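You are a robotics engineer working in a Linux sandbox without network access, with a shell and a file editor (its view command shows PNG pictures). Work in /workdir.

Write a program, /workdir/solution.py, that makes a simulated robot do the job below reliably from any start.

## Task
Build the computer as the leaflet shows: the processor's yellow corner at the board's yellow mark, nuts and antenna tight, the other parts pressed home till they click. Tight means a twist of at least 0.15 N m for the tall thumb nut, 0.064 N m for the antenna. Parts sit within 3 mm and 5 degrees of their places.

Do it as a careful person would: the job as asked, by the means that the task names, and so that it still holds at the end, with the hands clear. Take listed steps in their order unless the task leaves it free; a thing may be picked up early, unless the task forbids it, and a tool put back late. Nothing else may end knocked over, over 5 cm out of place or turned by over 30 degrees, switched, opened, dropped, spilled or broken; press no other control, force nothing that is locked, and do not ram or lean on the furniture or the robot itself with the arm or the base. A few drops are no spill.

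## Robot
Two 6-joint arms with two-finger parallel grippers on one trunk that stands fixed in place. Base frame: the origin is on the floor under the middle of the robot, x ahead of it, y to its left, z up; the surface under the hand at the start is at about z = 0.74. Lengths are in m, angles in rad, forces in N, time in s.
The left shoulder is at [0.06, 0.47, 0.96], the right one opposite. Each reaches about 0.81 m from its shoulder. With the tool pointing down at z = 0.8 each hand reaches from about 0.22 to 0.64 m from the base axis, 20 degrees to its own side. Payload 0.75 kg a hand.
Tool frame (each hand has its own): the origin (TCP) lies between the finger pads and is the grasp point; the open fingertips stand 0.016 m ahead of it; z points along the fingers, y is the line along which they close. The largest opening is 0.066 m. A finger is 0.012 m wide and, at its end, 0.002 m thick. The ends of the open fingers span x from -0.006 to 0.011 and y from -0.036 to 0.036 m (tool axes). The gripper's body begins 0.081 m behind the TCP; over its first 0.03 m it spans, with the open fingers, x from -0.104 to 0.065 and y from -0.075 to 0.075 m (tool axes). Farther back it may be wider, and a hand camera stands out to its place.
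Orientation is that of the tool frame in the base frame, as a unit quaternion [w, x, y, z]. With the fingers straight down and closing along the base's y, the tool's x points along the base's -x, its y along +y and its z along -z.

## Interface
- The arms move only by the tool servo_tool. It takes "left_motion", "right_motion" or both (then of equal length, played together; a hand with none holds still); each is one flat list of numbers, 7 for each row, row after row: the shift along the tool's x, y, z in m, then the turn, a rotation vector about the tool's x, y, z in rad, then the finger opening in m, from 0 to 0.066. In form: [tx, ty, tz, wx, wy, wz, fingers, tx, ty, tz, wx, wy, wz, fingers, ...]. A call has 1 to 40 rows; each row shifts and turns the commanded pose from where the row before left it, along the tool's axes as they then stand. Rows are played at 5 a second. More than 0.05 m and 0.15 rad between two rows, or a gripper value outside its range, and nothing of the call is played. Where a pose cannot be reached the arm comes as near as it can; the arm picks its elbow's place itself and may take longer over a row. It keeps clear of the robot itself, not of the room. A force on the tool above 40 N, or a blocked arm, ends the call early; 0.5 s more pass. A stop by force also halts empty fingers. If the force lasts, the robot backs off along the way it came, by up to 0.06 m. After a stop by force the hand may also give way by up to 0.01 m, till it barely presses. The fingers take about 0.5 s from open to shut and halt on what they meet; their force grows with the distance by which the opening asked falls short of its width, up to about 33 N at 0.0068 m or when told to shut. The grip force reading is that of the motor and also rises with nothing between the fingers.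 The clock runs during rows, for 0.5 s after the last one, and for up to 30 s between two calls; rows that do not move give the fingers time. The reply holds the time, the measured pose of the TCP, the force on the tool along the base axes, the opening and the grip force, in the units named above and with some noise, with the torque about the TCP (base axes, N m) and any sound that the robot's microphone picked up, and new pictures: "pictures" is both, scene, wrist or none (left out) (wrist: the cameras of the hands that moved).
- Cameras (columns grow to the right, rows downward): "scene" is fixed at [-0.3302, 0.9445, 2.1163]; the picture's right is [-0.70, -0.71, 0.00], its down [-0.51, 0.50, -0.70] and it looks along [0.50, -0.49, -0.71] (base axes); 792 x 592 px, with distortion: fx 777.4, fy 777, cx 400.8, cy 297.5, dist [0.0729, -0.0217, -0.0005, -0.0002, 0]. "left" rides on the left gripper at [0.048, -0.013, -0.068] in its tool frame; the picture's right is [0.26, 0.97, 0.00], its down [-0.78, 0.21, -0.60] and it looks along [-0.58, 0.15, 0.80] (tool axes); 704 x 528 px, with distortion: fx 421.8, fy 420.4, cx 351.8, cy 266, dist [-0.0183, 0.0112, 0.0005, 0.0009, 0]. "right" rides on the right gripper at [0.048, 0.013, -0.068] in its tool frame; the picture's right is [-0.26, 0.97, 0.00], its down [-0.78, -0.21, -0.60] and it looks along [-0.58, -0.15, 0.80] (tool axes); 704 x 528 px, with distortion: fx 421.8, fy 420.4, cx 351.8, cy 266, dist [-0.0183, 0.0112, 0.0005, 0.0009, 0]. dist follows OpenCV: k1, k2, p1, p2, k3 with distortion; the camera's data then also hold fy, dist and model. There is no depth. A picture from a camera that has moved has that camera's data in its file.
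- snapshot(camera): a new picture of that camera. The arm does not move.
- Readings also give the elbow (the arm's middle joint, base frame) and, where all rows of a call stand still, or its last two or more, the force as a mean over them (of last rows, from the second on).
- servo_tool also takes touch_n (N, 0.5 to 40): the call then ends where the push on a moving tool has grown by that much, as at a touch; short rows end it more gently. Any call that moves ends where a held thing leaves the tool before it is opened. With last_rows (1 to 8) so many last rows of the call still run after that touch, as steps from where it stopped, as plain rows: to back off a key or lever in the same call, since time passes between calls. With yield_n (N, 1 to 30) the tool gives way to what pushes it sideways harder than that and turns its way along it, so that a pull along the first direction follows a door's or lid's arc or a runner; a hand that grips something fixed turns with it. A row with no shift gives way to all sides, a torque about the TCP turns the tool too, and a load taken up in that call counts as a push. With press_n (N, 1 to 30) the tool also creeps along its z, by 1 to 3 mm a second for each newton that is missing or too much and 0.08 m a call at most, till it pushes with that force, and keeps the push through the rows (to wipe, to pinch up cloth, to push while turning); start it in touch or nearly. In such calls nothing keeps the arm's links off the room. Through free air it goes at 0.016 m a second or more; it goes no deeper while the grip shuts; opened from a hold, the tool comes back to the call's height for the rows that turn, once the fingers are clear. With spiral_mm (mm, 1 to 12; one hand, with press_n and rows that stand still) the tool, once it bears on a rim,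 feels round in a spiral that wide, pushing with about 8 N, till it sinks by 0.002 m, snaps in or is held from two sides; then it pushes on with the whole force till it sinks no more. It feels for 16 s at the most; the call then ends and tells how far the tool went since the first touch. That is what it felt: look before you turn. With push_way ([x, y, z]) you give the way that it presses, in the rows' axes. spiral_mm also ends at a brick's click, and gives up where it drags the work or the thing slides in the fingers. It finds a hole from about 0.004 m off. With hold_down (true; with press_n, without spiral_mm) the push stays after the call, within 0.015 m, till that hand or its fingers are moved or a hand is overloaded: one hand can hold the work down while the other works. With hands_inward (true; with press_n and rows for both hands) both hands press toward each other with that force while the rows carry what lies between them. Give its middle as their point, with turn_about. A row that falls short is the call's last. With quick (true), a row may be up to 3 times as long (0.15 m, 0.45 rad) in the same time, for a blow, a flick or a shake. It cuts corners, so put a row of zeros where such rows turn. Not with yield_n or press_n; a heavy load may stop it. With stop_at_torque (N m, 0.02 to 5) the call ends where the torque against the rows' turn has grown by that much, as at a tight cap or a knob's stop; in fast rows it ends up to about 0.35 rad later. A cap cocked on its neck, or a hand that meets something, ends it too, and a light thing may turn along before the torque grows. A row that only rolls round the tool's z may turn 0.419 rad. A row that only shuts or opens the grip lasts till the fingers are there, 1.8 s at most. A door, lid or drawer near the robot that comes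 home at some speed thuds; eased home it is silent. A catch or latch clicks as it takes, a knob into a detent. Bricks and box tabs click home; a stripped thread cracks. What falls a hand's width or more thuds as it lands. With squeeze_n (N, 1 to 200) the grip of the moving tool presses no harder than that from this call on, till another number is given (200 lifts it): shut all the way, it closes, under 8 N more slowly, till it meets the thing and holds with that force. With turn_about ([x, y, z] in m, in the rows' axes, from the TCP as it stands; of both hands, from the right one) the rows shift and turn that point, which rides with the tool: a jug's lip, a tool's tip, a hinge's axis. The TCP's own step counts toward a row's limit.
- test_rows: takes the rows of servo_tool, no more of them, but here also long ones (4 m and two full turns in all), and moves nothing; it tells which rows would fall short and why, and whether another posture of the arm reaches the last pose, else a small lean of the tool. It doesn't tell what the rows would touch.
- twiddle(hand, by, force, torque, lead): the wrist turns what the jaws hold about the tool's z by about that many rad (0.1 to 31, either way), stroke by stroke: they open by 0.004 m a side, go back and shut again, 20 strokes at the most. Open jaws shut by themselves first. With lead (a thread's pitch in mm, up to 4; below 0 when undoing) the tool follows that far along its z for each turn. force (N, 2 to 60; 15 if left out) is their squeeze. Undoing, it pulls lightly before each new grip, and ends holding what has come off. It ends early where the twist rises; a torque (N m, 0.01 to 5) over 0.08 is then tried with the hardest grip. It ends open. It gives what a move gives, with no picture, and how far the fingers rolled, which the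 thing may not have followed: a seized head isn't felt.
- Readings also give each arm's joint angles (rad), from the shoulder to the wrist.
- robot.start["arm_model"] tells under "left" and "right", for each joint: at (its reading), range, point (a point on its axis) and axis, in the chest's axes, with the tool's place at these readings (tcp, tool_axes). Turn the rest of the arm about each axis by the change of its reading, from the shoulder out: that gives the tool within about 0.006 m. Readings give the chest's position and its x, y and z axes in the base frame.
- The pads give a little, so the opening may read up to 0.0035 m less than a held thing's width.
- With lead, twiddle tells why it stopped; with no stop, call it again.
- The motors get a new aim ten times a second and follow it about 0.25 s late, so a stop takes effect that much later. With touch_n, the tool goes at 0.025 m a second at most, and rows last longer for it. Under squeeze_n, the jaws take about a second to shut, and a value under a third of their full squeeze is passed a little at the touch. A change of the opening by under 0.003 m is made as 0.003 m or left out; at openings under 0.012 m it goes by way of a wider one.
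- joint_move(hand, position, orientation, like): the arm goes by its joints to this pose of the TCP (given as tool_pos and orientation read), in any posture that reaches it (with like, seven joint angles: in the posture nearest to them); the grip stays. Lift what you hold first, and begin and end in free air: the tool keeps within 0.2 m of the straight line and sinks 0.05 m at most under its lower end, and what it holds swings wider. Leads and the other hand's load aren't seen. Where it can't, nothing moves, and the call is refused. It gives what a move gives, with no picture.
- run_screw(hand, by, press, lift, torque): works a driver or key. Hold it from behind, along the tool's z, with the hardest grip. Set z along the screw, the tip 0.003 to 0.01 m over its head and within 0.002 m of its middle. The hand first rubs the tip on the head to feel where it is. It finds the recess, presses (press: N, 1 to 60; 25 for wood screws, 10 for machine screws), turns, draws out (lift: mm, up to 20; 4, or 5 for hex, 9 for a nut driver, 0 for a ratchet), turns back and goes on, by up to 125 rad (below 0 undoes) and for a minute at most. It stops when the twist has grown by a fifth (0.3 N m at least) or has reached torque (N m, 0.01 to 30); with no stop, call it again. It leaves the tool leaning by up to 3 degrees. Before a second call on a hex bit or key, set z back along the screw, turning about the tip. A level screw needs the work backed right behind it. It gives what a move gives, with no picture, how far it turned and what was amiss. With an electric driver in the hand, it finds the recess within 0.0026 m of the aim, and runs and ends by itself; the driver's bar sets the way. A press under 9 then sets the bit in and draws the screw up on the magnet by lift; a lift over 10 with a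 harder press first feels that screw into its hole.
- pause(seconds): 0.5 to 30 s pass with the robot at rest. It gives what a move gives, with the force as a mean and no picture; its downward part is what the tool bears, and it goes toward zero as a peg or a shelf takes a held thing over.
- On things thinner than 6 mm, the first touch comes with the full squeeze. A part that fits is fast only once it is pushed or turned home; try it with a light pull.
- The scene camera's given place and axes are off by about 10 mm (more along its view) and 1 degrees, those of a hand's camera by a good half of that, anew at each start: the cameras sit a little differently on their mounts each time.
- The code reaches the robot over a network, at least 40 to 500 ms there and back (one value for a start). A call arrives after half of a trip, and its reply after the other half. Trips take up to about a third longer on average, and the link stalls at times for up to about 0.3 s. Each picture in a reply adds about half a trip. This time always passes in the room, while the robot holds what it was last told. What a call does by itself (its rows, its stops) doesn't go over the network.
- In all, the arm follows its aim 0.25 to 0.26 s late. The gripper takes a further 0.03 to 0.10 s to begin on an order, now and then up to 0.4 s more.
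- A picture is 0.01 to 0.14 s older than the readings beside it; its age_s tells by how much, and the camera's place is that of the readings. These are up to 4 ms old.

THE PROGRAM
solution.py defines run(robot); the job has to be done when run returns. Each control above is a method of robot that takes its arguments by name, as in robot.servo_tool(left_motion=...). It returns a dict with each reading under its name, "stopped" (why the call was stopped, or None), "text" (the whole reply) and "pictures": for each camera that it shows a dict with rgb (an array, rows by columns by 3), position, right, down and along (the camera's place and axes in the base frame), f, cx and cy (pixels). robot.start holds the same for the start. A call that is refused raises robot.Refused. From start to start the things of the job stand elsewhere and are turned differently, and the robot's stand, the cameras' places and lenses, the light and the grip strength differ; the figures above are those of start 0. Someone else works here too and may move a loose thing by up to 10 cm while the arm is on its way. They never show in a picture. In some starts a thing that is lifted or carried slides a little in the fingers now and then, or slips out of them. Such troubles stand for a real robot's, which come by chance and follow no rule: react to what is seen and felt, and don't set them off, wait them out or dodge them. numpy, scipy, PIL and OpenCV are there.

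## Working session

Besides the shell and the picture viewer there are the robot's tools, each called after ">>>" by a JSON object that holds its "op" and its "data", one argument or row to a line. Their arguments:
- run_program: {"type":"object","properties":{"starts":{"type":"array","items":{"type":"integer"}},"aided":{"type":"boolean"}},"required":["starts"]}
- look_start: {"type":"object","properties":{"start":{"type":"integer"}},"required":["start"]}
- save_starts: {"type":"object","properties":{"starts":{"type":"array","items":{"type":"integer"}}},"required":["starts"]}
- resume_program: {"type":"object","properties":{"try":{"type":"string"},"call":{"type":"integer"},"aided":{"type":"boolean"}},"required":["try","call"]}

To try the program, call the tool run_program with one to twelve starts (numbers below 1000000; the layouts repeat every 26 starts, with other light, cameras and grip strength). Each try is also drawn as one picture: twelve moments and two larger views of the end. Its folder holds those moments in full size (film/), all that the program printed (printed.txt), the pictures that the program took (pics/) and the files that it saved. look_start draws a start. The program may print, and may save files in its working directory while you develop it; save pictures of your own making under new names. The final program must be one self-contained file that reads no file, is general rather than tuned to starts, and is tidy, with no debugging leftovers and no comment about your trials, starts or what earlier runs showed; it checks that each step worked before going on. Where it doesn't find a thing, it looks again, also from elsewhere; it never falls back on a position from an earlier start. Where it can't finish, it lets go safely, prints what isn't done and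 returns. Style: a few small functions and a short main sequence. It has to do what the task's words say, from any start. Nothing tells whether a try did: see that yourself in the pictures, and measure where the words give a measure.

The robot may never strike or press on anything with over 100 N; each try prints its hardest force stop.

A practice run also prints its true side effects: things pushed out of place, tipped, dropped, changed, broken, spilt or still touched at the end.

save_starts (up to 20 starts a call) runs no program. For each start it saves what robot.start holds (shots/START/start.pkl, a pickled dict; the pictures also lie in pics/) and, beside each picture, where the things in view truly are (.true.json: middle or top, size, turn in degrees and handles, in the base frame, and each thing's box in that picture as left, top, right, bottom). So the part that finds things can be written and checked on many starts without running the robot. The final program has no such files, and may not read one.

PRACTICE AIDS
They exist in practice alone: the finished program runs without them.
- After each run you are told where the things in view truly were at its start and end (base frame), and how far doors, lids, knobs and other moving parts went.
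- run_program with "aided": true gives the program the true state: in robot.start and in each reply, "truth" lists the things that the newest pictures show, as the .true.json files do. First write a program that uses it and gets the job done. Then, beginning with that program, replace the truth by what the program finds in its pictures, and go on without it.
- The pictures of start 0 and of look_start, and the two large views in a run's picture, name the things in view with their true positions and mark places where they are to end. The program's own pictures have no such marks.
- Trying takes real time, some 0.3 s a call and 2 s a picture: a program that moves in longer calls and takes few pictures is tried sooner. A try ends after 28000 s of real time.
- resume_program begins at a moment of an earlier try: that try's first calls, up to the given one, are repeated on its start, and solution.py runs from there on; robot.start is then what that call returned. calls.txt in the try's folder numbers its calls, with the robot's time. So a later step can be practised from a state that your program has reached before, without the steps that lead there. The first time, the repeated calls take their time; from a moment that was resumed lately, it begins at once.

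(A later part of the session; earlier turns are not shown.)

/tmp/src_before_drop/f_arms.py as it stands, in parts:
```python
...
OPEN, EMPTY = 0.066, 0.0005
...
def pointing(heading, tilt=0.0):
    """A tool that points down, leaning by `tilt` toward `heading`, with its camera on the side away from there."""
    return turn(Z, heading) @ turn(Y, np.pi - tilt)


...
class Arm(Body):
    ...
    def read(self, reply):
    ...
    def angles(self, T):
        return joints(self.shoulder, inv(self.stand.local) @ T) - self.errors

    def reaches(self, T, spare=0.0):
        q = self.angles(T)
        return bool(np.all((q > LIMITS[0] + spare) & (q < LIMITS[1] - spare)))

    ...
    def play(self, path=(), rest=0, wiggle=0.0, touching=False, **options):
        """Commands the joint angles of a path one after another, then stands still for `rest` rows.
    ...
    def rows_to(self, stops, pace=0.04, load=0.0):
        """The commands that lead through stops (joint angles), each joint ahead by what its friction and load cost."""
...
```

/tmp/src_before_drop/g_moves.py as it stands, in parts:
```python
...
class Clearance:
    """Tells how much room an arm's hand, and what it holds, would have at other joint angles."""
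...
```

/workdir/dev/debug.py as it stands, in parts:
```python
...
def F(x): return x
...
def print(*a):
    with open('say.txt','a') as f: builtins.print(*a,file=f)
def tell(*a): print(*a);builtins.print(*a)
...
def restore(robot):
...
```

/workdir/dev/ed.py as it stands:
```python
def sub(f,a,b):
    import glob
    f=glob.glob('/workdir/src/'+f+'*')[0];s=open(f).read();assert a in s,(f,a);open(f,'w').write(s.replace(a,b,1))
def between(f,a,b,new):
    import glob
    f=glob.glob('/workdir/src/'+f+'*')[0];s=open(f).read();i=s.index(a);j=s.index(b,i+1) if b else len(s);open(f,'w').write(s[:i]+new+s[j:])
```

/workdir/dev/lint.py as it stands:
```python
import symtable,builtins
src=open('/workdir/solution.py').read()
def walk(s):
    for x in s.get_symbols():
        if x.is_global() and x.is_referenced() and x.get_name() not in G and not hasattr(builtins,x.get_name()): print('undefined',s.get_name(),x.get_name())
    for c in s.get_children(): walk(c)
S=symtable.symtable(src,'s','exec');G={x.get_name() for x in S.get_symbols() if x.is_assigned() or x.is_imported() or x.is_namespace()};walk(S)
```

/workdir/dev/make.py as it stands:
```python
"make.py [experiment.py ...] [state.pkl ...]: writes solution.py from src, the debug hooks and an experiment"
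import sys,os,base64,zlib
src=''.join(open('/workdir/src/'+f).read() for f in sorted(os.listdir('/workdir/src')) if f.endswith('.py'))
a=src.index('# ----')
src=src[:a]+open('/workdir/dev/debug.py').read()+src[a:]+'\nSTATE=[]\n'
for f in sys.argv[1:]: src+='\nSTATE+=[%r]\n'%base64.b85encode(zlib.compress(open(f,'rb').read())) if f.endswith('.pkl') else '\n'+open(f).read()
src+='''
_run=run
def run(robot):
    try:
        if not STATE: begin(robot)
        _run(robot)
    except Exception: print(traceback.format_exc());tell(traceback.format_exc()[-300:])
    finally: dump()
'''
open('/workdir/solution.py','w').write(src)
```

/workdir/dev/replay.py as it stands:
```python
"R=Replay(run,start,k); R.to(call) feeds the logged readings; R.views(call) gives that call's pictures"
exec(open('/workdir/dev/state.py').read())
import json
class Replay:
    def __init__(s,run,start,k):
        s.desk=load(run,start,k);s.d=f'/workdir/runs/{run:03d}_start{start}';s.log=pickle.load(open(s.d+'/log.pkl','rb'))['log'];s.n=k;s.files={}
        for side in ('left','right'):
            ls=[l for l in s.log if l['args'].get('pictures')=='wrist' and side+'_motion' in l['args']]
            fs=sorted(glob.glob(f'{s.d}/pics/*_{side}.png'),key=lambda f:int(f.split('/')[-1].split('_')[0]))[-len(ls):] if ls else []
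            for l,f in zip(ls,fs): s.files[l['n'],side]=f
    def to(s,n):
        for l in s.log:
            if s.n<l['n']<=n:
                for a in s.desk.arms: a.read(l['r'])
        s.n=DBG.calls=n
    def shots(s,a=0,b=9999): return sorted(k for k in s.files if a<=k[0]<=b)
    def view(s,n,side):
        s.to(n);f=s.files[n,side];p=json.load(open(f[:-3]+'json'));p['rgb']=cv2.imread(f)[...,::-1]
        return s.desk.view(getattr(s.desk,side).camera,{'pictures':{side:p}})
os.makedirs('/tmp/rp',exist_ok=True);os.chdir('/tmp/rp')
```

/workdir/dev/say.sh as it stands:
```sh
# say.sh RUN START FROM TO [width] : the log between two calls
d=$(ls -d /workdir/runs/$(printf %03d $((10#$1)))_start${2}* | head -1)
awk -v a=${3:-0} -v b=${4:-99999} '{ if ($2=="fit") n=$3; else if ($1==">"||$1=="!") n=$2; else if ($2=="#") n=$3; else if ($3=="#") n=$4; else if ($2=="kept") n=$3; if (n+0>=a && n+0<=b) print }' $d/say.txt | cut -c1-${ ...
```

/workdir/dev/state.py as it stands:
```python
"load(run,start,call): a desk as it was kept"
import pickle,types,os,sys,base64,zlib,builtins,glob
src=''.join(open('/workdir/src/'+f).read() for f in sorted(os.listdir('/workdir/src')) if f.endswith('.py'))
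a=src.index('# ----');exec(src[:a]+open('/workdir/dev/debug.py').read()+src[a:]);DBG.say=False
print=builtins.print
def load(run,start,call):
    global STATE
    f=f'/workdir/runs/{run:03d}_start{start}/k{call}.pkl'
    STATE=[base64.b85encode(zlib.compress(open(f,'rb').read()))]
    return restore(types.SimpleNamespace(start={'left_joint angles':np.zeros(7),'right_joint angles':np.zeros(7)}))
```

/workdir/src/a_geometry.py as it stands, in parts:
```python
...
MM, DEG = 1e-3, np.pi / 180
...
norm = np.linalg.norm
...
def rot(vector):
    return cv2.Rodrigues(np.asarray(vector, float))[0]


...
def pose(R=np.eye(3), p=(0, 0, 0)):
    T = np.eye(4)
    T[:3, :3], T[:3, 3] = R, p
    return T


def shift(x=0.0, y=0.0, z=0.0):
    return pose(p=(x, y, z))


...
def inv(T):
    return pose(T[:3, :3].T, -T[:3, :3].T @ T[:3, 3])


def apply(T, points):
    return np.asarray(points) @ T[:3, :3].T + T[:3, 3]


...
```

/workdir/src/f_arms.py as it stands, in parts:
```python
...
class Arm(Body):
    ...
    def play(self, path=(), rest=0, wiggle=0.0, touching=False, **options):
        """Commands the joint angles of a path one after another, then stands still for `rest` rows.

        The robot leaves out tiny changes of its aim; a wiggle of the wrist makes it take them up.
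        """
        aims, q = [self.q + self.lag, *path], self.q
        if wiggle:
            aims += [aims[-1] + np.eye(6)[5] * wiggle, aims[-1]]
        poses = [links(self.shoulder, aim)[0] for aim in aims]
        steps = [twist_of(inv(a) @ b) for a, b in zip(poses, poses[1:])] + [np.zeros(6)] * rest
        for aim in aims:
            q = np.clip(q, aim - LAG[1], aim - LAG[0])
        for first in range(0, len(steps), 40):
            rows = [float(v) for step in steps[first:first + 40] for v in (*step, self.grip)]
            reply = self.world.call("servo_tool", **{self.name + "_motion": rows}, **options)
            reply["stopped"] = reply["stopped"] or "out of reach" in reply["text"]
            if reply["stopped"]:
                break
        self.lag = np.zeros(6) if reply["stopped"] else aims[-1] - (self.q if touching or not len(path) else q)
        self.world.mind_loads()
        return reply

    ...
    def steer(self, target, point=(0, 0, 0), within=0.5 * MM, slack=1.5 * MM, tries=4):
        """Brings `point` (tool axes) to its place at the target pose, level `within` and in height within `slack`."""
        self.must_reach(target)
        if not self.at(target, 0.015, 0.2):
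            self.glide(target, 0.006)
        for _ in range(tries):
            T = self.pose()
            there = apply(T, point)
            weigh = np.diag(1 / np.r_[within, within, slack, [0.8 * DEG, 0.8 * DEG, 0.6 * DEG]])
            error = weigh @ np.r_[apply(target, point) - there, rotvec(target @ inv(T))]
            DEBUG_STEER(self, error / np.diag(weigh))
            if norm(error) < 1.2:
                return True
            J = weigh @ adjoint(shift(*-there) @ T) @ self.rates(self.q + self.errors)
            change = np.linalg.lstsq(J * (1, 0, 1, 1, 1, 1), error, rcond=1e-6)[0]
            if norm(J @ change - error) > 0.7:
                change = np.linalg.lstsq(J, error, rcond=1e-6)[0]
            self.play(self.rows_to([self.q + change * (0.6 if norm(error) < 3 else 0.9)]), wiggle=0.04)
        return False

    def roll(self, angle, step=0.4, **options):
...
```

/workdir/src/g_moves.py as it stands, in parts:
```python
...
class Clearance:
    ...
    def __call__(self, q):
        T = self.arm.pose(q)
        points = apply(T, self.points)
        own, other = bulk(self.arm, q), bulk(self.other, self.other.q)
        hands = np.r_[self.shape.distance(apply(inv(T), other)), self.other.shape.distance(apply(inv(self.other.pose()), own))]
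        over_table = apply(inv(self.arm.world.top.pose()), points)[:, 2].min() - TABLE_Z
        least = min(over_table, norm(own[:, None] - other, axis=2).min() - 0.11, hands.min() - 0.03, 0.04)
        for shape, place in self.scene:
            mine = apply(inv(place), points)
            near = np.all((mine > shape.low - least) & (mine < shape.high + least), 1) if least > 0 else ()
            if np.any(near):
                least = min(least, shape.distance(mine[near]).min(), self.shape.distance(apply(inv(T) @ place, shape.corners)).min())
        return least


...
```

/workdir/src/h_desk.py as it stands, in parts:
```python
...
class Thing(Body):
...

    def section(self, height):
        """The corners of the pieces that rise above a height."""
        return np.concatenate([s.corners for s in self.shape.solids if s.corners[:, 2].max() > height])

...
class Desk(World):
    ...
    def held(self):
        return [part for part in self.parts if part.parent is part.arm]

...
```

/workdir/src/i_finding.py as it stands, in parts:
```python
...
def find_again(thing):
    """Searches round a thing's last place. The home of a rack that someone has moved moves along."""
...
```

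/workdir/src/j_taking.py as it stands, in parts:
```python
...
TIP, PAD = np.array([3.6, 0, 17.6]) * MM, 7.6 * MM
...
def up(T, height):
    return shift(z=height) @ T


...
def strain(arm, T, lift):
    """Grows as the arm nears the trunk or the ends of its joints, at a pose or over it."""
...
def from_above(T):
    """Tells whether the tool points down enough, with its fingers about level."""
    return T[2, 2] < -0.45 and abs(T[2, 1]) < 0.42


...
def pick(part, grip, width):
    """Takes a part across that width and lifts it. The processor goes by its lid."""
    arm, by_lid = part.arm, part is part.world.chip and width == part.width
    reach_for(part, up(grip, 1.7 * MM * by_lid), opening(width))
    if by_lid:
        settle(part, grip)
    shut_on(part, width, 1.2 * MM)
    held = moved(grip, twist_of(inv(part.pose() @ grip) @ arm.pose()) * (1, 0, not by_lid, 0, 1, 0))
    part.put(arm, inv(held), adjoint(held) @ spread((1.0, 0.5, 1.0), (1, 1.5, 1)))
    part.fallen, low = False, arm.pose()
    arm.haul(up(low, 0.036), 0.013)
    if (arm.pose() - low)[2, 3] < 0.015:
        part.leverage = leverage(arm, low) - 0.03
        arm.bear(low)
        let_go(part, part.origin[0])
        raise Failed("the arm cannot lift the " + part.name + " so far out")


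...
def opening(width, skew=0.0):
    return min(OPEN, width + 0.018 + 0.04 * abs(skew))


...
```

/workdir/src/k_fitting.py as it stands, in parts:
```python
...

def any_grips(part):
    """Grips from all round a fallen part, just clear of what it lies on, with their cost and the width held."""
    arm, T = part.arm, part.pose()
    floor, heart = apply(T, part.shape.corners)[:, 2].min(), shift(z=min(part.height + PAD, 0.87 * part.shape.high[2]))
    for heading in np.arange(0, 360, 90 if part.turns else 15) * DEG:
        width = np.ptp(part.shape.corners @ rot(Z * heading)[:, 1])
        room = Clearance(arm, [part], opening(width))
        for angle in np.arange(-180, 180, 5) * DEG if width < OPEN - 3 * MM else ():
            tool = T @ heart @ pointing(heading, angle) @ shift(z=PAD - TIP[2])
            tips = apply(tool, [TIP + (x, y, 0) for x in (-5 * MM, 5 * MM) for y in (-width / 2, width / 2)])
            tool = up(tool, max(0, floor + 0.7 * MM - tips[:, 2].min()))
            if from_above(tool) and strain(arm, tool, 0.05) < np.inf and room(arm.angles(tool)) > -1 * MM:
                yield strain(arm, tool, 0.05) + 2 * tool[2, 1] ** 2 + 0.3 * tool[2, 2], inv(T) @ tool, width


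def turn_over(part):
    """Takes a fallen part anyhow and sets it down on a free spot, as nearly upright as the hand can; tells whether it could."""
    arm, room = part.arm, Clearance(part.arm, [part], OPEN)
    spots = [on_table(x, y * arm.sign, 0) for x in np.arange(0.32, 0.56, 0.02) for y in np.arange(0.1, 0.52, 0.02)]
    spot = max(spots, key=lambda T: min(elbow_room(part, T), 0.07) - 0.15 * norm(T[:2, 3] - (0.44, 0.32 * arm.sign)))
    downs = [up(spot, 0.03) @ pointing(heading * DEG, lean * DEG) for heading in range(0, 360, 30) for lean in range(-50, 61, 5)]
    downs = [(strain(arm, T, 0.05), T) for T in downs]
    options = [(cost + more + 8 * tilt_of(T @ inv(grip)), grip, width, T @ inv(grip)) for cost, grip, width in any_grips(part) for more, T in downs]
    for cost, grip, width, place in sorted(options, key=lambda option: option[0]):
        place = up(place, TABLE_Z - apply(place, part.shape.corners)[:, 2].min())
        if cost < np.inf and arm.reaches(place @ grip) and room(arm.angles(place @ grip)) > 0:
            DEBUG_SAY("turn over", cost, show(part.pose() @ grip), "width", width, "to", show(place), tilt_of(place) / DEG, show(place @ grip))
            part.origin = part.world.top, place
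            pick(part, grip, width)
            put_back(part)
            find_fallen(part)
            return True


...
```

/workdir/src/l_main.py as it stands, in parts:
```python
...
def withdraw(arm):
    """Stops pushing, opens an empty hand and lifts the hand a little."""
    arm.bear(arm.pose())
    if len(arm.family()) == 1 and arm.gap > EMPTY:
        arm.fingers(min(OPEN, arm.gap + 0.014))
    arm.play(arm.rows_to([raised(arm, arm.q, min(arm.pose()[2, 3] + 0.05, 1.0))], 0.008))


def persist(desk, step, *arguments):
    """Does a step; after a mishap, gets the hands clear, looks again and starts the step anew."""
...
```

View /workdir/dev/s.png

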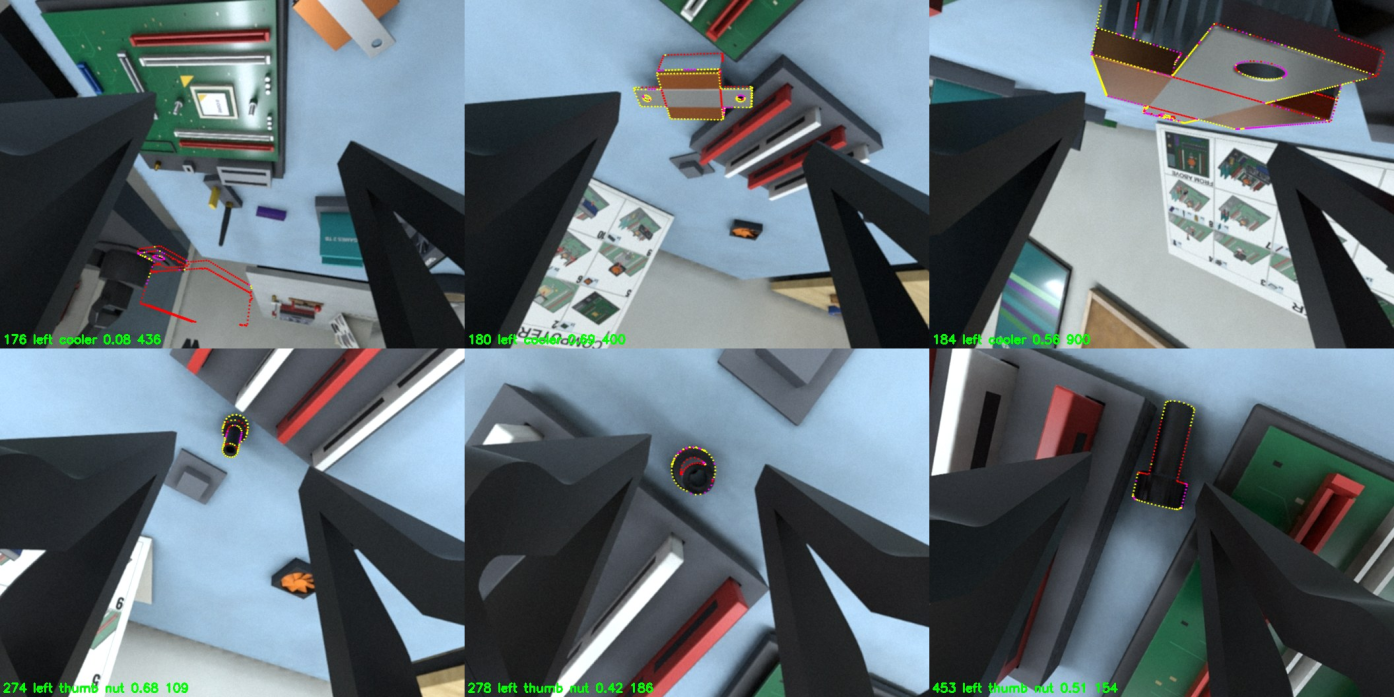

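```bash
cd /workdir && cat > /tmp/t.py <<'EOF'
exec(open('/workdir/dev/replay.py').read())
for start,k,ns in ((327,188,(187,200,214,232,233,234,235)),(330,288,(284,285,286,288,300,313,316,317)),(334,464,(458,461,464,465))):
    R=Replay(62,start,k);a=R.desk.left;L={l['n']:l for l in R.log}
    for n in ns:
        r=L[n]['r'];q=L[n]['q'][0];T=a.pose(q);F=np.array(r['left_ft_force'])@T[:3,:3];t=np.array(r['left_torque'])@T[:3,:3]
        p=np.cross(F,t)/(F@F)
        print(start,n,'z',round(T[2,3]*1e3),'F tool',F.round(1),'line of force through',(p*1e3).round(),'at z=17:',((p+F*(.017-p[2])/F[2])*1e3).round(),'at z=-70',((p+F*(-.07-p[2])/F[2])*1e3).round(),'gap',r['left_finger_gap'])
EOF
python3 /tmp/t.py
```

```text
327 187 z 783 F tool [-16.9  -2.4 -23.7] line of force through [ 20.  34. -18.] at z=17: [45. 37. 17.] at z=-70 [-17.  28. -70.] gap 0.0659
327 200 z 785 F tool [-18.2  -2.3 -24.5] line of force through [ 17.  32. -15.] at z=17: [41. 35. 17.] at z=-70 [-24.  27. -70.] gap 0.0659
327 214 z 785 F tool [-17.4  -3.2 -25.3] line of force through [ 18.  35. -17.] at z=17: [41. 40. 17.] at z=-70 [-19.  29. -70.] gap 0.0658
327 232 z 765 F tool [-15.   -0.3 -10.2] line of force through [ 25.  48. -38.] at z=17: [106.  50.  17.] at z=-70 [-23.  47. -70.] gap 0.0654
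327 233 z 765 F tool [-12.4  -2.5 -15.8] line of force through [ 24.  60. -28.] at z=17: [59. 67. 17.] at z=-70 [ -9.  53. -70.] gap 0.0657
327 234 z 765 F tool [-16.2  -2.  -17.6] line of force through [ 19.  66. -25.] at z=17: [58. 71. 17.] at z=-70 [-22.  61. -70.] gap 0.0658
327 235 z 765 F tool [-16.1  -3.1 -19.8] line of force through [ 15.  72. -23.] at z=17: [48. 78. 17.] at z=-70 [-23.  65. -70.] gap 0.0654
330 284 z 771 F tool [  8.6  -2.1 -25.7] line of force through [-26. -38.  -6.] at z=17: [-33. -36.  17.] at z=-70 [ -4. -44. -70.] gap 0.0388
330 285 z 770 F tool [ 11.9  -1.3 -30.1] line of force through [-18. -28.  -6.] at z=17: [-27. -27.  17.] at z=-70 [  7. -30. -70.] gap 0.0384
330 286 z 769 F tool [ 21.4   4.5 -32.6] line of force through [-20. -37. -18.] at z=17: [-43. -42.  17.] at z=-70 [ 14. -30. -70.] gap 0.0384
330 288 z 769 F tool [-2.1 -3.9 -8.2] line of force through [-8.  4.  0.] at z=17: [-4. 12. 17.] at z=-70 [-26. -30. -70.] gap 0.0388
330 300 z 774 F tool [ 11.  -13.2 -21. ] line of force through [-23. -17.  -1.] at z=17: [-33.  -5.  17.] at z=-70 [ 13. -60. -70.] gap 0.0395
330 313 z 776 F tool [ 22.    6.5 -21.1] line of force through [-14. -42. -28.] at z=17: [-61. -56.  17.] at z=-70 [ 29. -29. -70.] gap 0.0399
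330 316 z 776 F tool [ 19.6   9.7 -13.8] line of force through [ -5. -32. -29.] at z=17: [-70. -65.  17.] at z=-70 [ 53.  -4. -70.] gap 0.0388
330 317 z 776 F tool [ 28.4  18.6 -19. ] line of force through [  1. -32. -30.] at z=17: [-68. -78.  17.] at z=-70 [ 62.   7. -70.] gap 0.0388
334 458 z 775 F tool [ -6.4 -18.1 -24.3] line of force through [-14.   3.   1.] at z=17: [-10.  15.  17.] at z=-70 [-33. -50. -70.] gap 0.0363
334 461 z 773 F tool [ -0.7 -18.5 -28.3] line of force through [ -7.  16. -10.] at z=17: [-6. 34. 17.] at z=-70 [ -8. -23. -70.] gap 0.0363
334 464 z 773 F tool [ -5.4 -21.9 -30.4] line of force through [ -8.  17. -11.] at z=17: [-3. 37. 17.] at z=-70 [-19. -26. -70.] gap 0.0359
334 465 z 773 F tool [ -3.9 -23.4 -30.9] line of force through [ -8.  18. -13.] at z=17: [-4. 41. 17.] at z=-70 [-15. -25. -70.] gap 0.0355
```

```bash
cd /workdir && python3 - <<'EOF'
exec(open('/workdir/dev/ed.py').read())
sub('g',"if least > 0 else ()","if least > -0.005 else ()")
sub('f',"""        self.lag = np.zeros(6) if reply["stopped"] else aims[-1] - (self.q if touching or not len(path) else q)""",
"""        touching = touching or not len(path) or norm(self.force) > 22
        self.lag = np.zeros(6) if reply["stopped"] else aims[-1] - (self.q if touching else q)""")
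sub('f',"""            self.play(self.rows_to([self.q + change * (0.6 if norm(error) < 3 else 0.9)]), wiggle=0.04)
        return False
""","""            if self.play(self.rows_to([self.q + change * (0.6 if norm(error) < 3 else 0.9)]), wiggle=0.04)["stopped"]:
                return
""")
sub('f',"""            if norm(error) < 1.2:
                return True""","""            if norm(error) < 1.2:
                return""")
between('k',"def any_grips(","def turn_over(",'''def any_grips(part):
    """Grips from all round a fallen part, just clear of what it lies on, with their cost and the width held."""
    arm, T, top = part.arm, part.pose(), part.shape.high[2]
    floor = apply(T, part.shape.corners)[:, 2].min()
    for height, heading in itertools.product((min(part.height + PAD, 0.87 * top), 0.4 * top), np.arange(0, 360, 90 if part.turns else 15) * DEG):
        width = np.ptp(part.section(height - PAD, height + PAD) @ rot(Z * heading)[:, 1])
        clearance = Clearance(arm, [part], opening(width - 8 * MM))
        for angle in np.arange(-180, 180, 5) * DEG if width < OPEN - 3 * MM else ():
            tool = T @ shift(z=height) @ pointing(heading, angle) @ shift(z=PAD - TIP[2])
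            tips = apply(tool, [TIP + (x, y, 0) for x in (-7.5 * MM, 7 * MM) for y in (-width / 2, width / 2)])
            tool = up(tool, max(0, floor + 0.5 * MM - tips[:, 2].min()))
            room = clearance(arm.angles(tool)) if from_above(tool) and arm.reaches(tool) else -1
            if room > -4 * MM:
                yield strain(arm, tool, 0.05) + 2 * tool[2, 1] ** 2 + 0.3 * tool[2, 2] - 1000 * min(room, 0), inv(T) @ tool, width


''')
sub('h','''    def section(self, height):
        """The corners of the pieces that rise above a height."""
        return np.concatenate([s.corners for s in self.shape.solids if s.corners[:, 2].max() > height])''','''    def section(self, low, high=np.inf):
        """The corners of the pieces that lie between two heights, wholly or in part."""
        return np.concatenate([s.corners for s in self.shape.solids if s.corners[:, 2].max() > low and s.corners[:, 2].min() < high])''')
sub('j',"1.7 * MM * by_lid), opening(width))","1.7 * MM * by_lid), opening(width - 8 * MM * part.fallen))")
EOF
grep -n "steer(" src/* | cut -c1-150; bash dev/say.sh 62 332 150 175 | grep -v "\. fit" | tail -22;  bash dev/say.sh 62 333 380 396 | grep -v "\. fit"| tail; bash dev/say.sh 62 333 100 117 | grep -v "\. fit" | tail -12; bash dev/say.sh 62 328 108 128 | grep -v "\. fit\|recog" | tail -12
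```

```text
src/f_arms.py:175:    def steer(self, target, point=(0, 0, 0), within=0.5 * MM, slack=1.5 * MM, tries=4):
src/j_taking.py:83:    arm.steer(up(thing.pose() @ grip, rise + 0.006), TIP, 1.0 * MM, 3 * MM)
src/j_taking.py:85:    arm.steer(thing.pose() @ grip, TIP, 0.8 * MM, 0.7 * MM, 6)
src/k_fitting.py:49:        arm.steer(over(part, part.depth + height), foot, 0.35 * MM, 0.8 * MM)
src/k_fitting.py:80:        arm.steer(top @ turn(Z, yaw_of(inv(top) @ arm.pose())) @ shift(-MM), TIP * Z, within, 1.6 * within)
src/k_fitting.py:134:    arm.steer(up(place, 0.025), part.local[:3, 3])
  > 151 [-0.9 -0.3  8.3 -0.  -0.2 -0.5] [-0.6 -0.1  7.8  0.  -0.6 -0.7] 0.75 F [ 0.5 -3.3  3.1] true z 30 [-0.2  2.2 -1.1] 0
  > 156 [1.1 0.2 5.7 0.1 0.2 0.3] [ 1.   0.2  5.5 -0.   0.2 -0.1] 0.79 F [-4.7  5.2  3. ] true z 28 [-0.6  1.2 -0.4] 1
  > 161 [-0.4 -0.1  0.3 -0.2 -0.1  0.6] [-0.2  0.2  0.  -0.2 -0.6  0.4] 0.8 F [0.1 0.8 6. ] true z 23 [ 0.2  2.1 -0.9] 0
press 5 # 162 p [441.9  97.  784.1] lag [  0.  18.  -1. -13.   4.   5.] F [-2.1  2.1  8.1] gap 32.7
  > 163 [-0.3  0.2 -0.1 -0.1  0.   0.2] [-0.2  0.3 -0.1 -0.1 -0.9  0.1] 0.8 F [-2.1  2.8  9.7] true z 23 [ 0.2  2.2 -1. ] 0
  > 167 [ 0.  -0.2 -0.1 -0.3 -0.8  0.2] [-0.4 -0.2  0.4  0.1 -0.3  0.5] 0.72 F [  8.5 -10.   -6.5] true z 23 [ 0.   1.1 -0.5] 0
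== kept 167 placed processor t 312.0
   . ===== cooler
   . right travel [ 0.3  -0.46  1.02] spare 0.007 1
   . move cooler 3.8276 [ 54.7  -0.   20.   46.6  -0.  173.9] 0.0 [ 47.2 -16.5   0.    0.    0.  -12. ]
   . left travel [0.719 0.302 0.814] spare 0.007 2
171 mishap I have lost the cooler
== kept 171 mishap  t 323.8
   . left travel [0.655 0.341 0.996] spare 0.007 1
  ! 394 servo_tool {'stop_at_torque': 0.105} stopped in row 6 (left hand): the torque grew by the amount asked; the commanded pose is now the measured one []
   . stroke 0.743 0.0002 0.0159 ('true z 34',)
394 mishap the fingers have slipped off the thumb nut
== kept 394 mishap  t 780.4
   . plan [  1.3  -2.2  44.3  15.7  -9.1 119.2] -150.0 [-0.73  0.75  1.27  0.05  0.87 -0.21] [-0.73  0.75  1.27  0.05  0.87 -0.21]
   . left travel [0.487 0.093 0.861] spare 0.0079 1
   . at grip [-1.5 -0.8 -1.1 -0.2 -0.3 -0.3]
   . on ledge [-1.9 -1.5 -1.2  0.3 -0.4  0.3]
   . on ledge [-2.1 -1.5 -1.1  0.5 -0.5  0.2]
   . on ledge [-2.2 -1.3 -1.2  0.5 -0.5  0.2]
   . on ledge [-1.8 -1.  -1.4  0.4 -0.3  0. ]
116 mishap a finger has landed on the processor's lid
== kept 116 mishap  t 215.5
   . plan [ -4.2   0.   21.9   0.  -25.    0. ] 0.0 [-0.39  0.99  0.99  0.28  0.81 -0.65] [-0.9   0.71  1.51  0.51  0.71 -1.23]
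   . left travel [0.661 0.261 0.81 ] spare 0.007 1
   . plan [ 2.1  0.  20.6  0.  -5.   0. ] 0.0 [-0.73  0.68  1.5   0.1   0.88 -0.81] [-0.71  0.7   1.46  0.02  0.94 -0.76]
   . left travel [0.443 0.155 0.819] spare 0.007 1
   . at grip [-1.1 -1.2 -0.7 -0.2  0.2 -0. ]
   . on ledge [-0.9 -0.9 -0.8  0.1 -0.2 -0. ]
shut # 127 p [444.  154.2 787.3] lag [  1. -21.   4.  -4.   1.   3.] F [ 9.2 -7.8 -2.5] gap 26.8
127 mishap the fingers have missed the processor
== kept 127 mishap  t 232.3
   . plan [ 2.1  0.  20.6  0.  -5.   0. ] 0.0 [-0.72  0.69  1.49  0.05  0.9  -0.77] [-0.72  0.7   1.46  0.02  0.94 -0.76]
   . left travel [0.443 0.155 0.819] spare 0.0085 1
```

```bash
cd /workdir && cat > dev/xg.py <<'EOF'
def run(robot):
    desk=restore(robot)
    part=[p for p in desk.parts if not p.done and p.origin][-1]
    try:
        withdraw(part.arm);find_again(part);persist(desk,install,part)
    except (Failed,Hopeless) as e: tell('stop',e)
    persist(desk,hands_off,desk)
EOF
python3 dev/make.py dev/xg.py runs/062_start327/k166.pkl runs/062_start330/k260.pkl runs/062_start334/k435.pkl && python3 dev/lint.py
```

```text
(no output)
```

>>> {"op": "resume_program", "data": {
  "try": "062_start327",
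  "call": 166,
  "aided": true
}}

```text
start 327: the program ran to its end; ended at 539 s after 123 calls; force stops 3, the hardest at 40 N; side effects: none; picture: runs/063_start327/film.png
truly, at the start (base frame, m): processor middle [0.649, 0.233, 0.759], turned -113.0 degrees; cooler middle [0.674, 0.324, 0.754], turned -98.0 degrees; tall thumb nut middle [0.508, 0.45, 0.76], turned -105.0 degrees; tall thumb nut middle [0.51, 0.407, 0.76], turned -53.0 degrees; cooler fan middle [0.743, 0.438, 0.748], turned -58.0 degrees; red memory stick middle [0.515, 0.284, 0.763], turned -87.0 degrees; white memory stick middle [0.513, 0.322, 0.763], turned -87.0 degrees; white memory stick middle [0.517, 0.246, 0.763], turned -87.0 degrees; red memory stick middle [0.519, 0.208, 0.763], turned -87.0 degrees; graphics card middle [0.734, -0.275, 0.782], turned -86.0 degrees; sound card middle [0.684, -0.278, 0.773], turned -86.0 degrees; teal drive middle [0.581, -0.222, 0.794], turned -79.0 degrees; teal drive middle [0.59, -0.269, 0.794], turned -79.0 degrees; purple heat sink middle [0.45, -0.284, 0.748], turned -101.0 degrees; yellow flash stick middle [0.351, -0.181, 0.77], turned -74.0 degrees; antenna middle [0.367, -0.239, 0.801], turned -74.0 degrees
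truly, at the end (base frame, m): processor middle [0.394, 0.044, 0.766], turned -90.0 degrees; cooler middle [0.529, 0.143, 0.754], turned 42.0 degrees; tall thumb nut middle [0.508, 0.45, 0.76], turned -105.0 degrees; tall thumb nut middle [0.51, 0.407, 0.76], turned -53.0 degrees; cooler fan middle [0.743, 0.438, 0.748], turned -58.0 degrees; red memory stick middle [0.515, 0.285, 0.763], turned -87.0 degrees; white memory stick middle [0.513, 0.323, 0.763], turned -87.0 degrees; white memory stick middle [0.517, 0.247, 0.763], turned -87.0 degrees; red memory stick middle [0.519, 0.209, 0.763], turned -87.0 degrees; graphics card middle [0.734, -0.275, 0.782], turned -86.0 degrees; sound card middle [0.684, -0.278, 0.773], turned -86.0 degrees; teal drive middle [0.581, -0.222, 0.794], turned -79.0 degrees; teal drive middle [0.59, -0.269, 0.794], turned -79.0 degrees; purple heat sink middle [0.45, -0.284, 0.748], turned -101.0 degrees; yellow flash stick middle [0.351, -0.181, 0.77], turned -74.0 degrees; antenna middle [0.367, -0.239, 0.801], turned -74.0 degrees
193 mishap the fingers do not get round the cooler
208 mishap the fingers do not get round the cooler
225 mishap the fingers do not get round the cooler
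242 mishap the fingers do not get round the cooler
261 mishap the fingers do not get round the cooler
281 mishap the fingers do not get round the cooler
stop the fingers do not get round the cooler
calls 289 pictures 16 clock 538.8 cpu 22
```

>>> {"op": "resume_program", "data": {
  "try": "062_start330",
  "call": 260,
  "aided": true
}}

```text
start 330: the program ran to its end; ended at 895 s after 256 calls; force stops 0; side effects: none; picture: runs/064_start330/film.png
truly, at the start (base frame, m): processor middle [0.662, 0.287, 0.759], turned -95.0 degrees; cooler middle [0.718, 0.366, 0.754], turned -89.0 degrees; tall thumb nut middle [0.64, 0.497, 0.76], turned -106.0 degrees; tall thumb nut middle [0.625, 0.448, 0.76], turned -69.0 degrees; cooler fan middle [0.743, 0.471, 0.748], turned -93.0 degrees; red memory stick middle [0.501, 0.343, 0.763], turned -101.0 degrees; white memory stick middle [0.508, 0.38, 0.763], turned -101.0 degrees; white memory stick middle [0.493, 0.305, 0.763], turned -101.0 degrees; red memory stick middle [0.486, 0.268, 0.763], turned -101.0 degrees; graphics card middle [0.698, -0.23, 0.782], turned -97.0 degrees; sound card middle [0.649, -0.224, 0.773], turned -97.0 degrees; teal drive middle [0.545, -0.155, 0.794], turned -86.0 degrees; teal drive middle [0.548, -0.203, 0.794], turned -86.0 degrees; purple heat sink middle [0.442, -0.197, 0.748], turned -69.0 degrees; yellow flash stick middle [0.368, -0.112, 0.77], turned -109.0 degrees; antenna middle [0.348, -0.169, 0.801], turned -109.0 degrees
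truly, at the end (base frame, m): cooler middle [0.44, 0.097, 0.783], turned -88.0 degrees; tall thumb nut middle [0.486, 0.098, 0.793], turned -44.0 degrees; tall thumb nut middle [0.625, 0.448, 0.76], turned -69.0 degrees; cooler fan middle [0.743, 0.471, 0.748], turned -93.0 degrees; red memory stick middle [0.479, 0.354, 0.763], turned -102.0 degrees; white memory stick middle [0.488, 0.39, 0.763], turned -102.0 degrees; white memory stick middle [0.472, 0.316, 0.763], turned -102.0 degrees; red memory stick middle [0.465, 0.279, 0.763], turned -102.0 degrees; graphics card middle [0.698, -0.23, 0.782], turned -97.0 degrees; sound card middle [0.649, -0.224, 0.773], turned -97.0 degrees; teal drive middle [0.545, -0.155, 0.794], turned -86.0 degrees; teal drive middle [0.548, -0.203, 0.794], turned -86.0 degrees; purple heat sink middle [0.442, -0.197, 0.748], turned -69.0 degrees; yellow flash stick middle [0.367, -0.125, 0.77], turned -108.0 degrees; antenna middle [0.348, -0.182, 0.801], turned -109.0 degrees; memory holder middle [0.476, 0.335, 0.75], turned -102.0 degrees
286 mishap the fingers do not get round the thumb nut
306 mishap the fingers do not get round the thumb nut
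327 mishap the fingers do not get round the thumb nut
calls 516 pictures 32 clock 894.6 cpu 46
```

>>> {"op": "resume_program", "data": {
  "try": "062_start334",
  "call": 435,
  "aided": true
}}

```text
start 334: the program ran to its end; ended at 1301 s after 209 calls; force stops 2, the hardest at 64 N; side effects: none; picture: runs/065_start334/film.png
truly, at the start (base frame, m): processor middle [0.71, 0.331, 0.759], turned -108.0 degrees; cooler middle [0.663, 0.423, 0.754], turned -87.0 degrees; tall thumb nut middle [0.574, 0.395, 0.76], turned -112.0 degrees; tall thumb nut middle [0.558, 0.442, 0.76], turned -125.0 degrees; cooler fan middle [0.747, 0.512, 0.748], turned -117.0 degrees; red memory stick middle [0.419, 0.388, 0.763], turned -88.0 degrees; white memory stick middle [0.418, 0.426, 0.763], turned -88.0 degrees; white memory stick middle [0.421, 0.35, 0.763], turned -88.0 degrees; red memory stick middle [0.422, 0.312, 0.763], turned -88.0 degrees; graphics card middle [0.682, -0.178, 0.782], turned -105.0 degrees; sound card middle [0.635, -0.165, 0.773], turned -105.0 degrees; teal drive middle [0.523, -0.123, 0.794], turned -99.0 degrees; teal drive middle [0.515, -0.171, 0.794], turned -99.0 degrees; purple heat sink middle [0.457, -0.258, 0.748], turned -103.0 degrees; yellow flash stick middle [0.327, -0.058, 0.77], turned -105.0 degrees; antenna middle [0.312, -0.116, 0.801], turned -105.0 degrees
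truly, at the end (base frame, m): cooler middle [0.434, 0.143, 0.783], turned -90.0 degrees; tall thumb nut middle [0.481, 0.141, 0.793], turned -88.0 degrees; tall thumb nut middle [0.389, 0.142, 0.793], turned -52.0 degrees; cooler fan middle [0.747, 0.512, 0.748], turned -117.0 degrees; red memory stick middle [0.425, 0.388, 0.763], turned -86.0 degrees; white memory stick middle [0.422, 0.426, 0.763], turned -86.0 degrees; white memory stick middle [0.428, 0.351, 0.763], turned -86.0 degrees; red memory stick middle [0.431, 0.313, 0.763], turned -86.0 degrees; graphics card middle [0.682, -0.178, 0.782], turned -105.0 degrees; sound card middle [0.635, -0.165, 0.773], turned -105.0 degrees; teal drive middle [0.523, -0.123, 0.794], turned -99.0 degrees; teal drive middle [0.515, -0.171, 0.794], turned -99.0 degrees; purple heat sink middle [0.457, -0.258, 0.748], turned -103.0 degrees; yellow flash stick middle [0.326, -0.074, 0.77], turned -104.0 degrees; antenna middle [0.312, -0.133, 0.801], turned -104.0 degrees; memory holder middle [0.426, 0.37, 0.75], turned -86.0 degrees
458 mishap the fingers do not get round the thumb nut
470 mishap something has stopped the left hand
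492 mishap the fingers do not get round the thumb nut
calls 644 pictures 26 clock 1300.4 cpu 32
```

```bash
cd /workdir; for r in 063_start327 064_start330 065_start334; do echo "## $r"; grep -v "\. fit\|recognise\|travel\|^haul\|stroke\|^  >\|torque grew\|== kept" runs/$r/say.txt | cut -c1-190 | head -34; done
```

```text
## 063_start327
   . found cooler nothing
   . found cooler [453.9 140.6 808.6 -28.   33.7  87.6] 39 true z 0 [-65.4   0.5  65.5] 180
   . found cooler [ 521.1  148.1  766.8 -166.1   69.1   -0.5] 180 true z 0 [ 1.1 -0.9 -1.2] 180
   . turn over 12.196 [515.2 142.4 761.9 -48.3 117.2  24.5] width 0.056 to [ 360.   436.8  767.     0.  -109.6 -142.8] 75.0 [360.  440.  776.4 -97.5 -97.5 -45.5]
   . at grip [-20.4  -7.6 -10.3   1.3  -1.6   0.4]
193 mishap the fingers do not get round the cooler
   . turn over 12.4724 [515.1 142.6 762.6 -47.9 116.5  25.3] width 0.056 to [ 360.   436.8  767.     0.  -109.6 -142.8] 75.0 [360.  440.  776.4 -97.5 -97.5 -45.5]
  ! 208 servo_tool {} stopped in row 3 (left hand): the force on the tool passed its limit at 40 N (the readings are from after the stop); the commanded pose is now the measured one []
   . at grip [-20.5  -7.5 -10.7   1.1  -1.8   0.5]
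208 mishap the fingers do not get round the cooler
   . turn over 12.4051 [516.5 141.3 762.3 -47.3 116.7  25.2] width 0.056 to [ 360.   436.8  767.     0.  -109.6 -142.8] 75.0 [360.  440.  776.4 -97.5 -97.5 -45.5]
  ! 225 servo_tool {} stopped in row 3 (left hand): the force on the tool passed its limit at 40 N (the readings are from after the stop); the commanded pose is now the measured one []
   . at grip [-20.8  -6.4 -10.9   0.9  -1.7   0.5]
225 mishap the fingers do not get round the cooler
   . turn over 12.3971 [518.2 139.8 762.  -46.5 117.1  24.8] width 0.056 to [ 360.   436.8  767.     0.  -109.6 -142.8] 75.0 [360.  440.  776.4 -97.5 -97.5 -45.5]
  ! 242 servo_tool {} stopped in row 3 (left hand): the force on the tool passed its limit at 40 N (the readings are from after the stop); the commanded pose is now the measured one []
   . at grip [-20.6  -6.5 -10.6   0.9  -1.2   0.2]
242 mishap the fingers do not get round the cooler
   . turn over 12.4833 [519.2 139.3 761.9 -46.2 117.1  24.8] width 0.056 to [ 360.   436.8  767.     0.  -109.6 -142.8] 75.0 [360.  440.  776.4 -97.5 -97.5 -45.5]
   . at grip [-20.5  -7.5  -9.7   1.3  -1.8   0.2]
261 mishap the fingers do not get round the cooler
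   . turn over 12.4694 [519.7 138.6 761.9 -45.9 117.4  24.7] width 0.056 to [ 360.   436.8  767.     0.  -109.6 -142.8] 75.0 [360.  440.  776.4 -97.5 -97.5 -45.5]
   . at grip [-20.9  -6.3  -8.8   0.7  -1.5  -0.1]
281 mishap the fingers do not get round the cooler
stop the fingers do not get round the cooler
calls 289 pictures 16 clock 538.8 cpu 22
## 064_start330
   . found thumb nut [618.  300.3 750.5 -66.1 -68.   75. ] 86  
   . found thumb nut [588.2 297.9 781.6  49.6 172.4   1.3] 179  
   . found thumb nut [589.2 300.1 781.2 168.4  61.5   0.5] 179  
   . turn over 12.3062 [586.1 305.7 770.8 120.7 -76.5  56.5] width 0.0119 to [340.  333.6 745.6 -69.6  -9.2 -13.1] 70.0 [340.  340.  756.1 -90.7  90.7  52.4]
   . at grip [ 7.8 -2.9 -1.7  0.6  0.7  0.4]
286 mishap the fingers do not get round the thumb nut
   . turn over 11.7134 [ 586.6  291.7  773.2 -121.1  -83.3  -52.2] width 0.0118 to [340.  333.6 745.6 -41.4  71.7 102.4] 70.0 [340.  340.  756.  -90.7  90.7  52.4]
   . at grip [ 5.6  3.  -2.8 -0.5 -0.  -1.6]
306 mishap the fingers do not get round the thumb nut
   . turn over 12.2293 [586.2 306.5 773.5 118.3 -81.1  59.2] width 0.0119 to [340.  333.6 745.6 -69.6  -9.2 -13.1] 70.0 [340.  340.  756.1 -90.7  90.7  52.4]
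   . at grip [ 5.6 -1.8 -1.9  0.3  0.5  0.3]
327 mishap the fingers do not get round the thumb nut
   . turn over 12.0296 [ 587.3  290.9  771.6 -118.7  -82.3  -54.2] width 0.0118 to [340.  333.6 745.6 -41.4  71.7 102.4] 70.0 [340.  340.  756.  -90.7  90.7  52.4]
   . at grip [-1.3 -0.1 -0.1  0.2  0.2 -0.2]
shut # 347 p [587.3 290.4 770.4] lag [-0.  5. -2.  1.  0.  0.] F [-5.2  3.5  2.5] gap 11.0
shut # 348 p [587.3 290.4 770.4] lag [ 0.  5. -2.  0.  0.  0.] F [-5.8  2.8  2.3] gap 11.0
   . found thumb nut [332.8 335.8 743.8 -23.2 -40.1 -39.3] 45 true z -6 [-9.2 -8.1  8.9] 82
   . found thumb nut nothing
   . found thumb nut [331.2 330.2 745.5  -8.5 117.  135.3] 82 true z -6 [-3.  -5.  -0.7] 82
   . plan [ -3.2   5.6  42.3 -20.9 -36.2 -57.5] -30.0 [ 0.13  0.61  2.19 -0.88  1.   -0.92] [-0.51  0.75  1.44 -0.88  0.78  1.71]
   . at grip [ 0.9  1.9 -0.1 -0.3  0.1  0.1]
shut # 384 p [332.5 372.7 760.1] lag [ 1.  3.  1.  2. -2. 20.] F [-9.2  3.2 16.3] gap 19.4
shut # 385 p [332.7 372.6 760.1] lag [ 1.  3.  1.  2. -2. 20.] F [-7.7  3.  15.6] gap 19.4
   . watch 48
   . twists [0.   0.   0.06 0.12 0.1  0.11 0.17 0.18 0.24 0.26] 0.0198
calls 516 pictures 32 clock 894.6 cpu 46
## 065_start334
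   . found thumb nut [490.8 276.3 757.6 -49.6 -70.   80.8] 77 true z -8 [-10.2 -10.2  13.1] 82
   . found thumb nut [501.9 276.8 744.6  10.9 -75.7  -1.8] 77 true z -8 [ 0.6 -7.6  0.2] 82
   . found thumb nut [501.3 278.5 747.7 -16.  -82.2  40.7] 81 true z -8 [ 0.1 -8.2  1.7] 82
   . turn over 2.1283 [ 481.3  271.   758.8 -148.    -2.2  -44.7] width 0.0118 to [563.8 348.4 740.   -0.   -0.  -60. ] 0.0 [560.  340.  763.4 -69.2 119.8  28.7]
   . at grip [10.5 -2.8 -5.4  0.1  1.1 -0.4]
458 mishap the fingers do not get round the thumb nut
   . turn over 2.2966 [ 481.2  271.2  757.7 -147.1   -1.9  -46.3] width 0.0118 to [563.7 348.  740.    0.   -0.  -60. ] 0.0 [560.  340.  763.3 -69.2 119.8  28.7]
  ! 470 servo_tool {} stopped in row 4 (left hand): the force on the tool passed its limit at 40 N (the readings are from after the stop); the commanded pose is now the measured one []
470 mishap something has stopped the left hand
   . turn over 2.5745 [481.9 271.7 760.1 -14.2 145.8  18.4] width 0.0118 to [566.7 329.9 740.    0.   -0.  165. ] 0.0 [560.  340.  762.9 125.  -72.1  58.3]
   . at grip [-14.1  -2.7  -9.5   0.9  -1.9   0.7]
492 mishap the fingers do not get round the thumb nut
   . turn over 2.0979 [482.3 271.5 761.3 -15.4 147.5  17.9] width 0.0118 to [566.9 329.7 740.   -0.   -0.  165. ] 0.0 [560.  340.  763.1 125.  -72.1  58.3]
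   . at grip [-0.6  0.4  0.6 -0.2  0.  -0.2]
shut # 512 p [481.8 270.5 761.3] lag [ 4.  5. -2. -3.  0.  5.] F [-0.4  1.8  4.5] gap 11.3
shut # 513 p [481.8 270.4 761.3] lag [ 5.  5. -2. -4.  0.  5.] F [-0.9  1.5  6. ] gap 11.3
   . found thumb nut [560.  333.3 743.2   0.5  -0.6 -45.3] 1 true z 0 [-3.3 -5.8  3.2] 0
   . found thumb nut [ 563.   331.7  740.7    0.7    0.2 -105.5] 1 true z 0 [-0.1 -7.5  0.7] 0
   . found thumb nut [ 563.6  332.5  740.7    0.2   -0.3 -114.9] 0 true z 0 [ 0.5 -6.4  0.8] 0
   . plan [-0.  -0.9 44.6  3.9 -3.9 89.9] -120.0 [-0.26  0.73  1.4   0.01  0.91  0.23] [-0.81  0.53  1.66  0.06  0.86 -0.23]
   . at grip [-0.2 -0.5  0.4  0.1 -0.2  0.3]
shut # 542 p [561.7 332.8 785.9] lag [-1.  5.  1.  1.  1.  2.] F [-0.8  0.7  4.8] gap 19.9
shut # 543 p [561.7 332.8 785.9] lag [-1.  5.  1.  1.  1.  2.] F [-1.4 -0.1  4.8] gap 19.9
   . watch 25
   . twists [ 0.    0.    0.02 -0.05  0.16  0.12  0.18  0.29  0.31] 0.0195
calls 644 pictures 26 clock 1300.4 cpu 32
```

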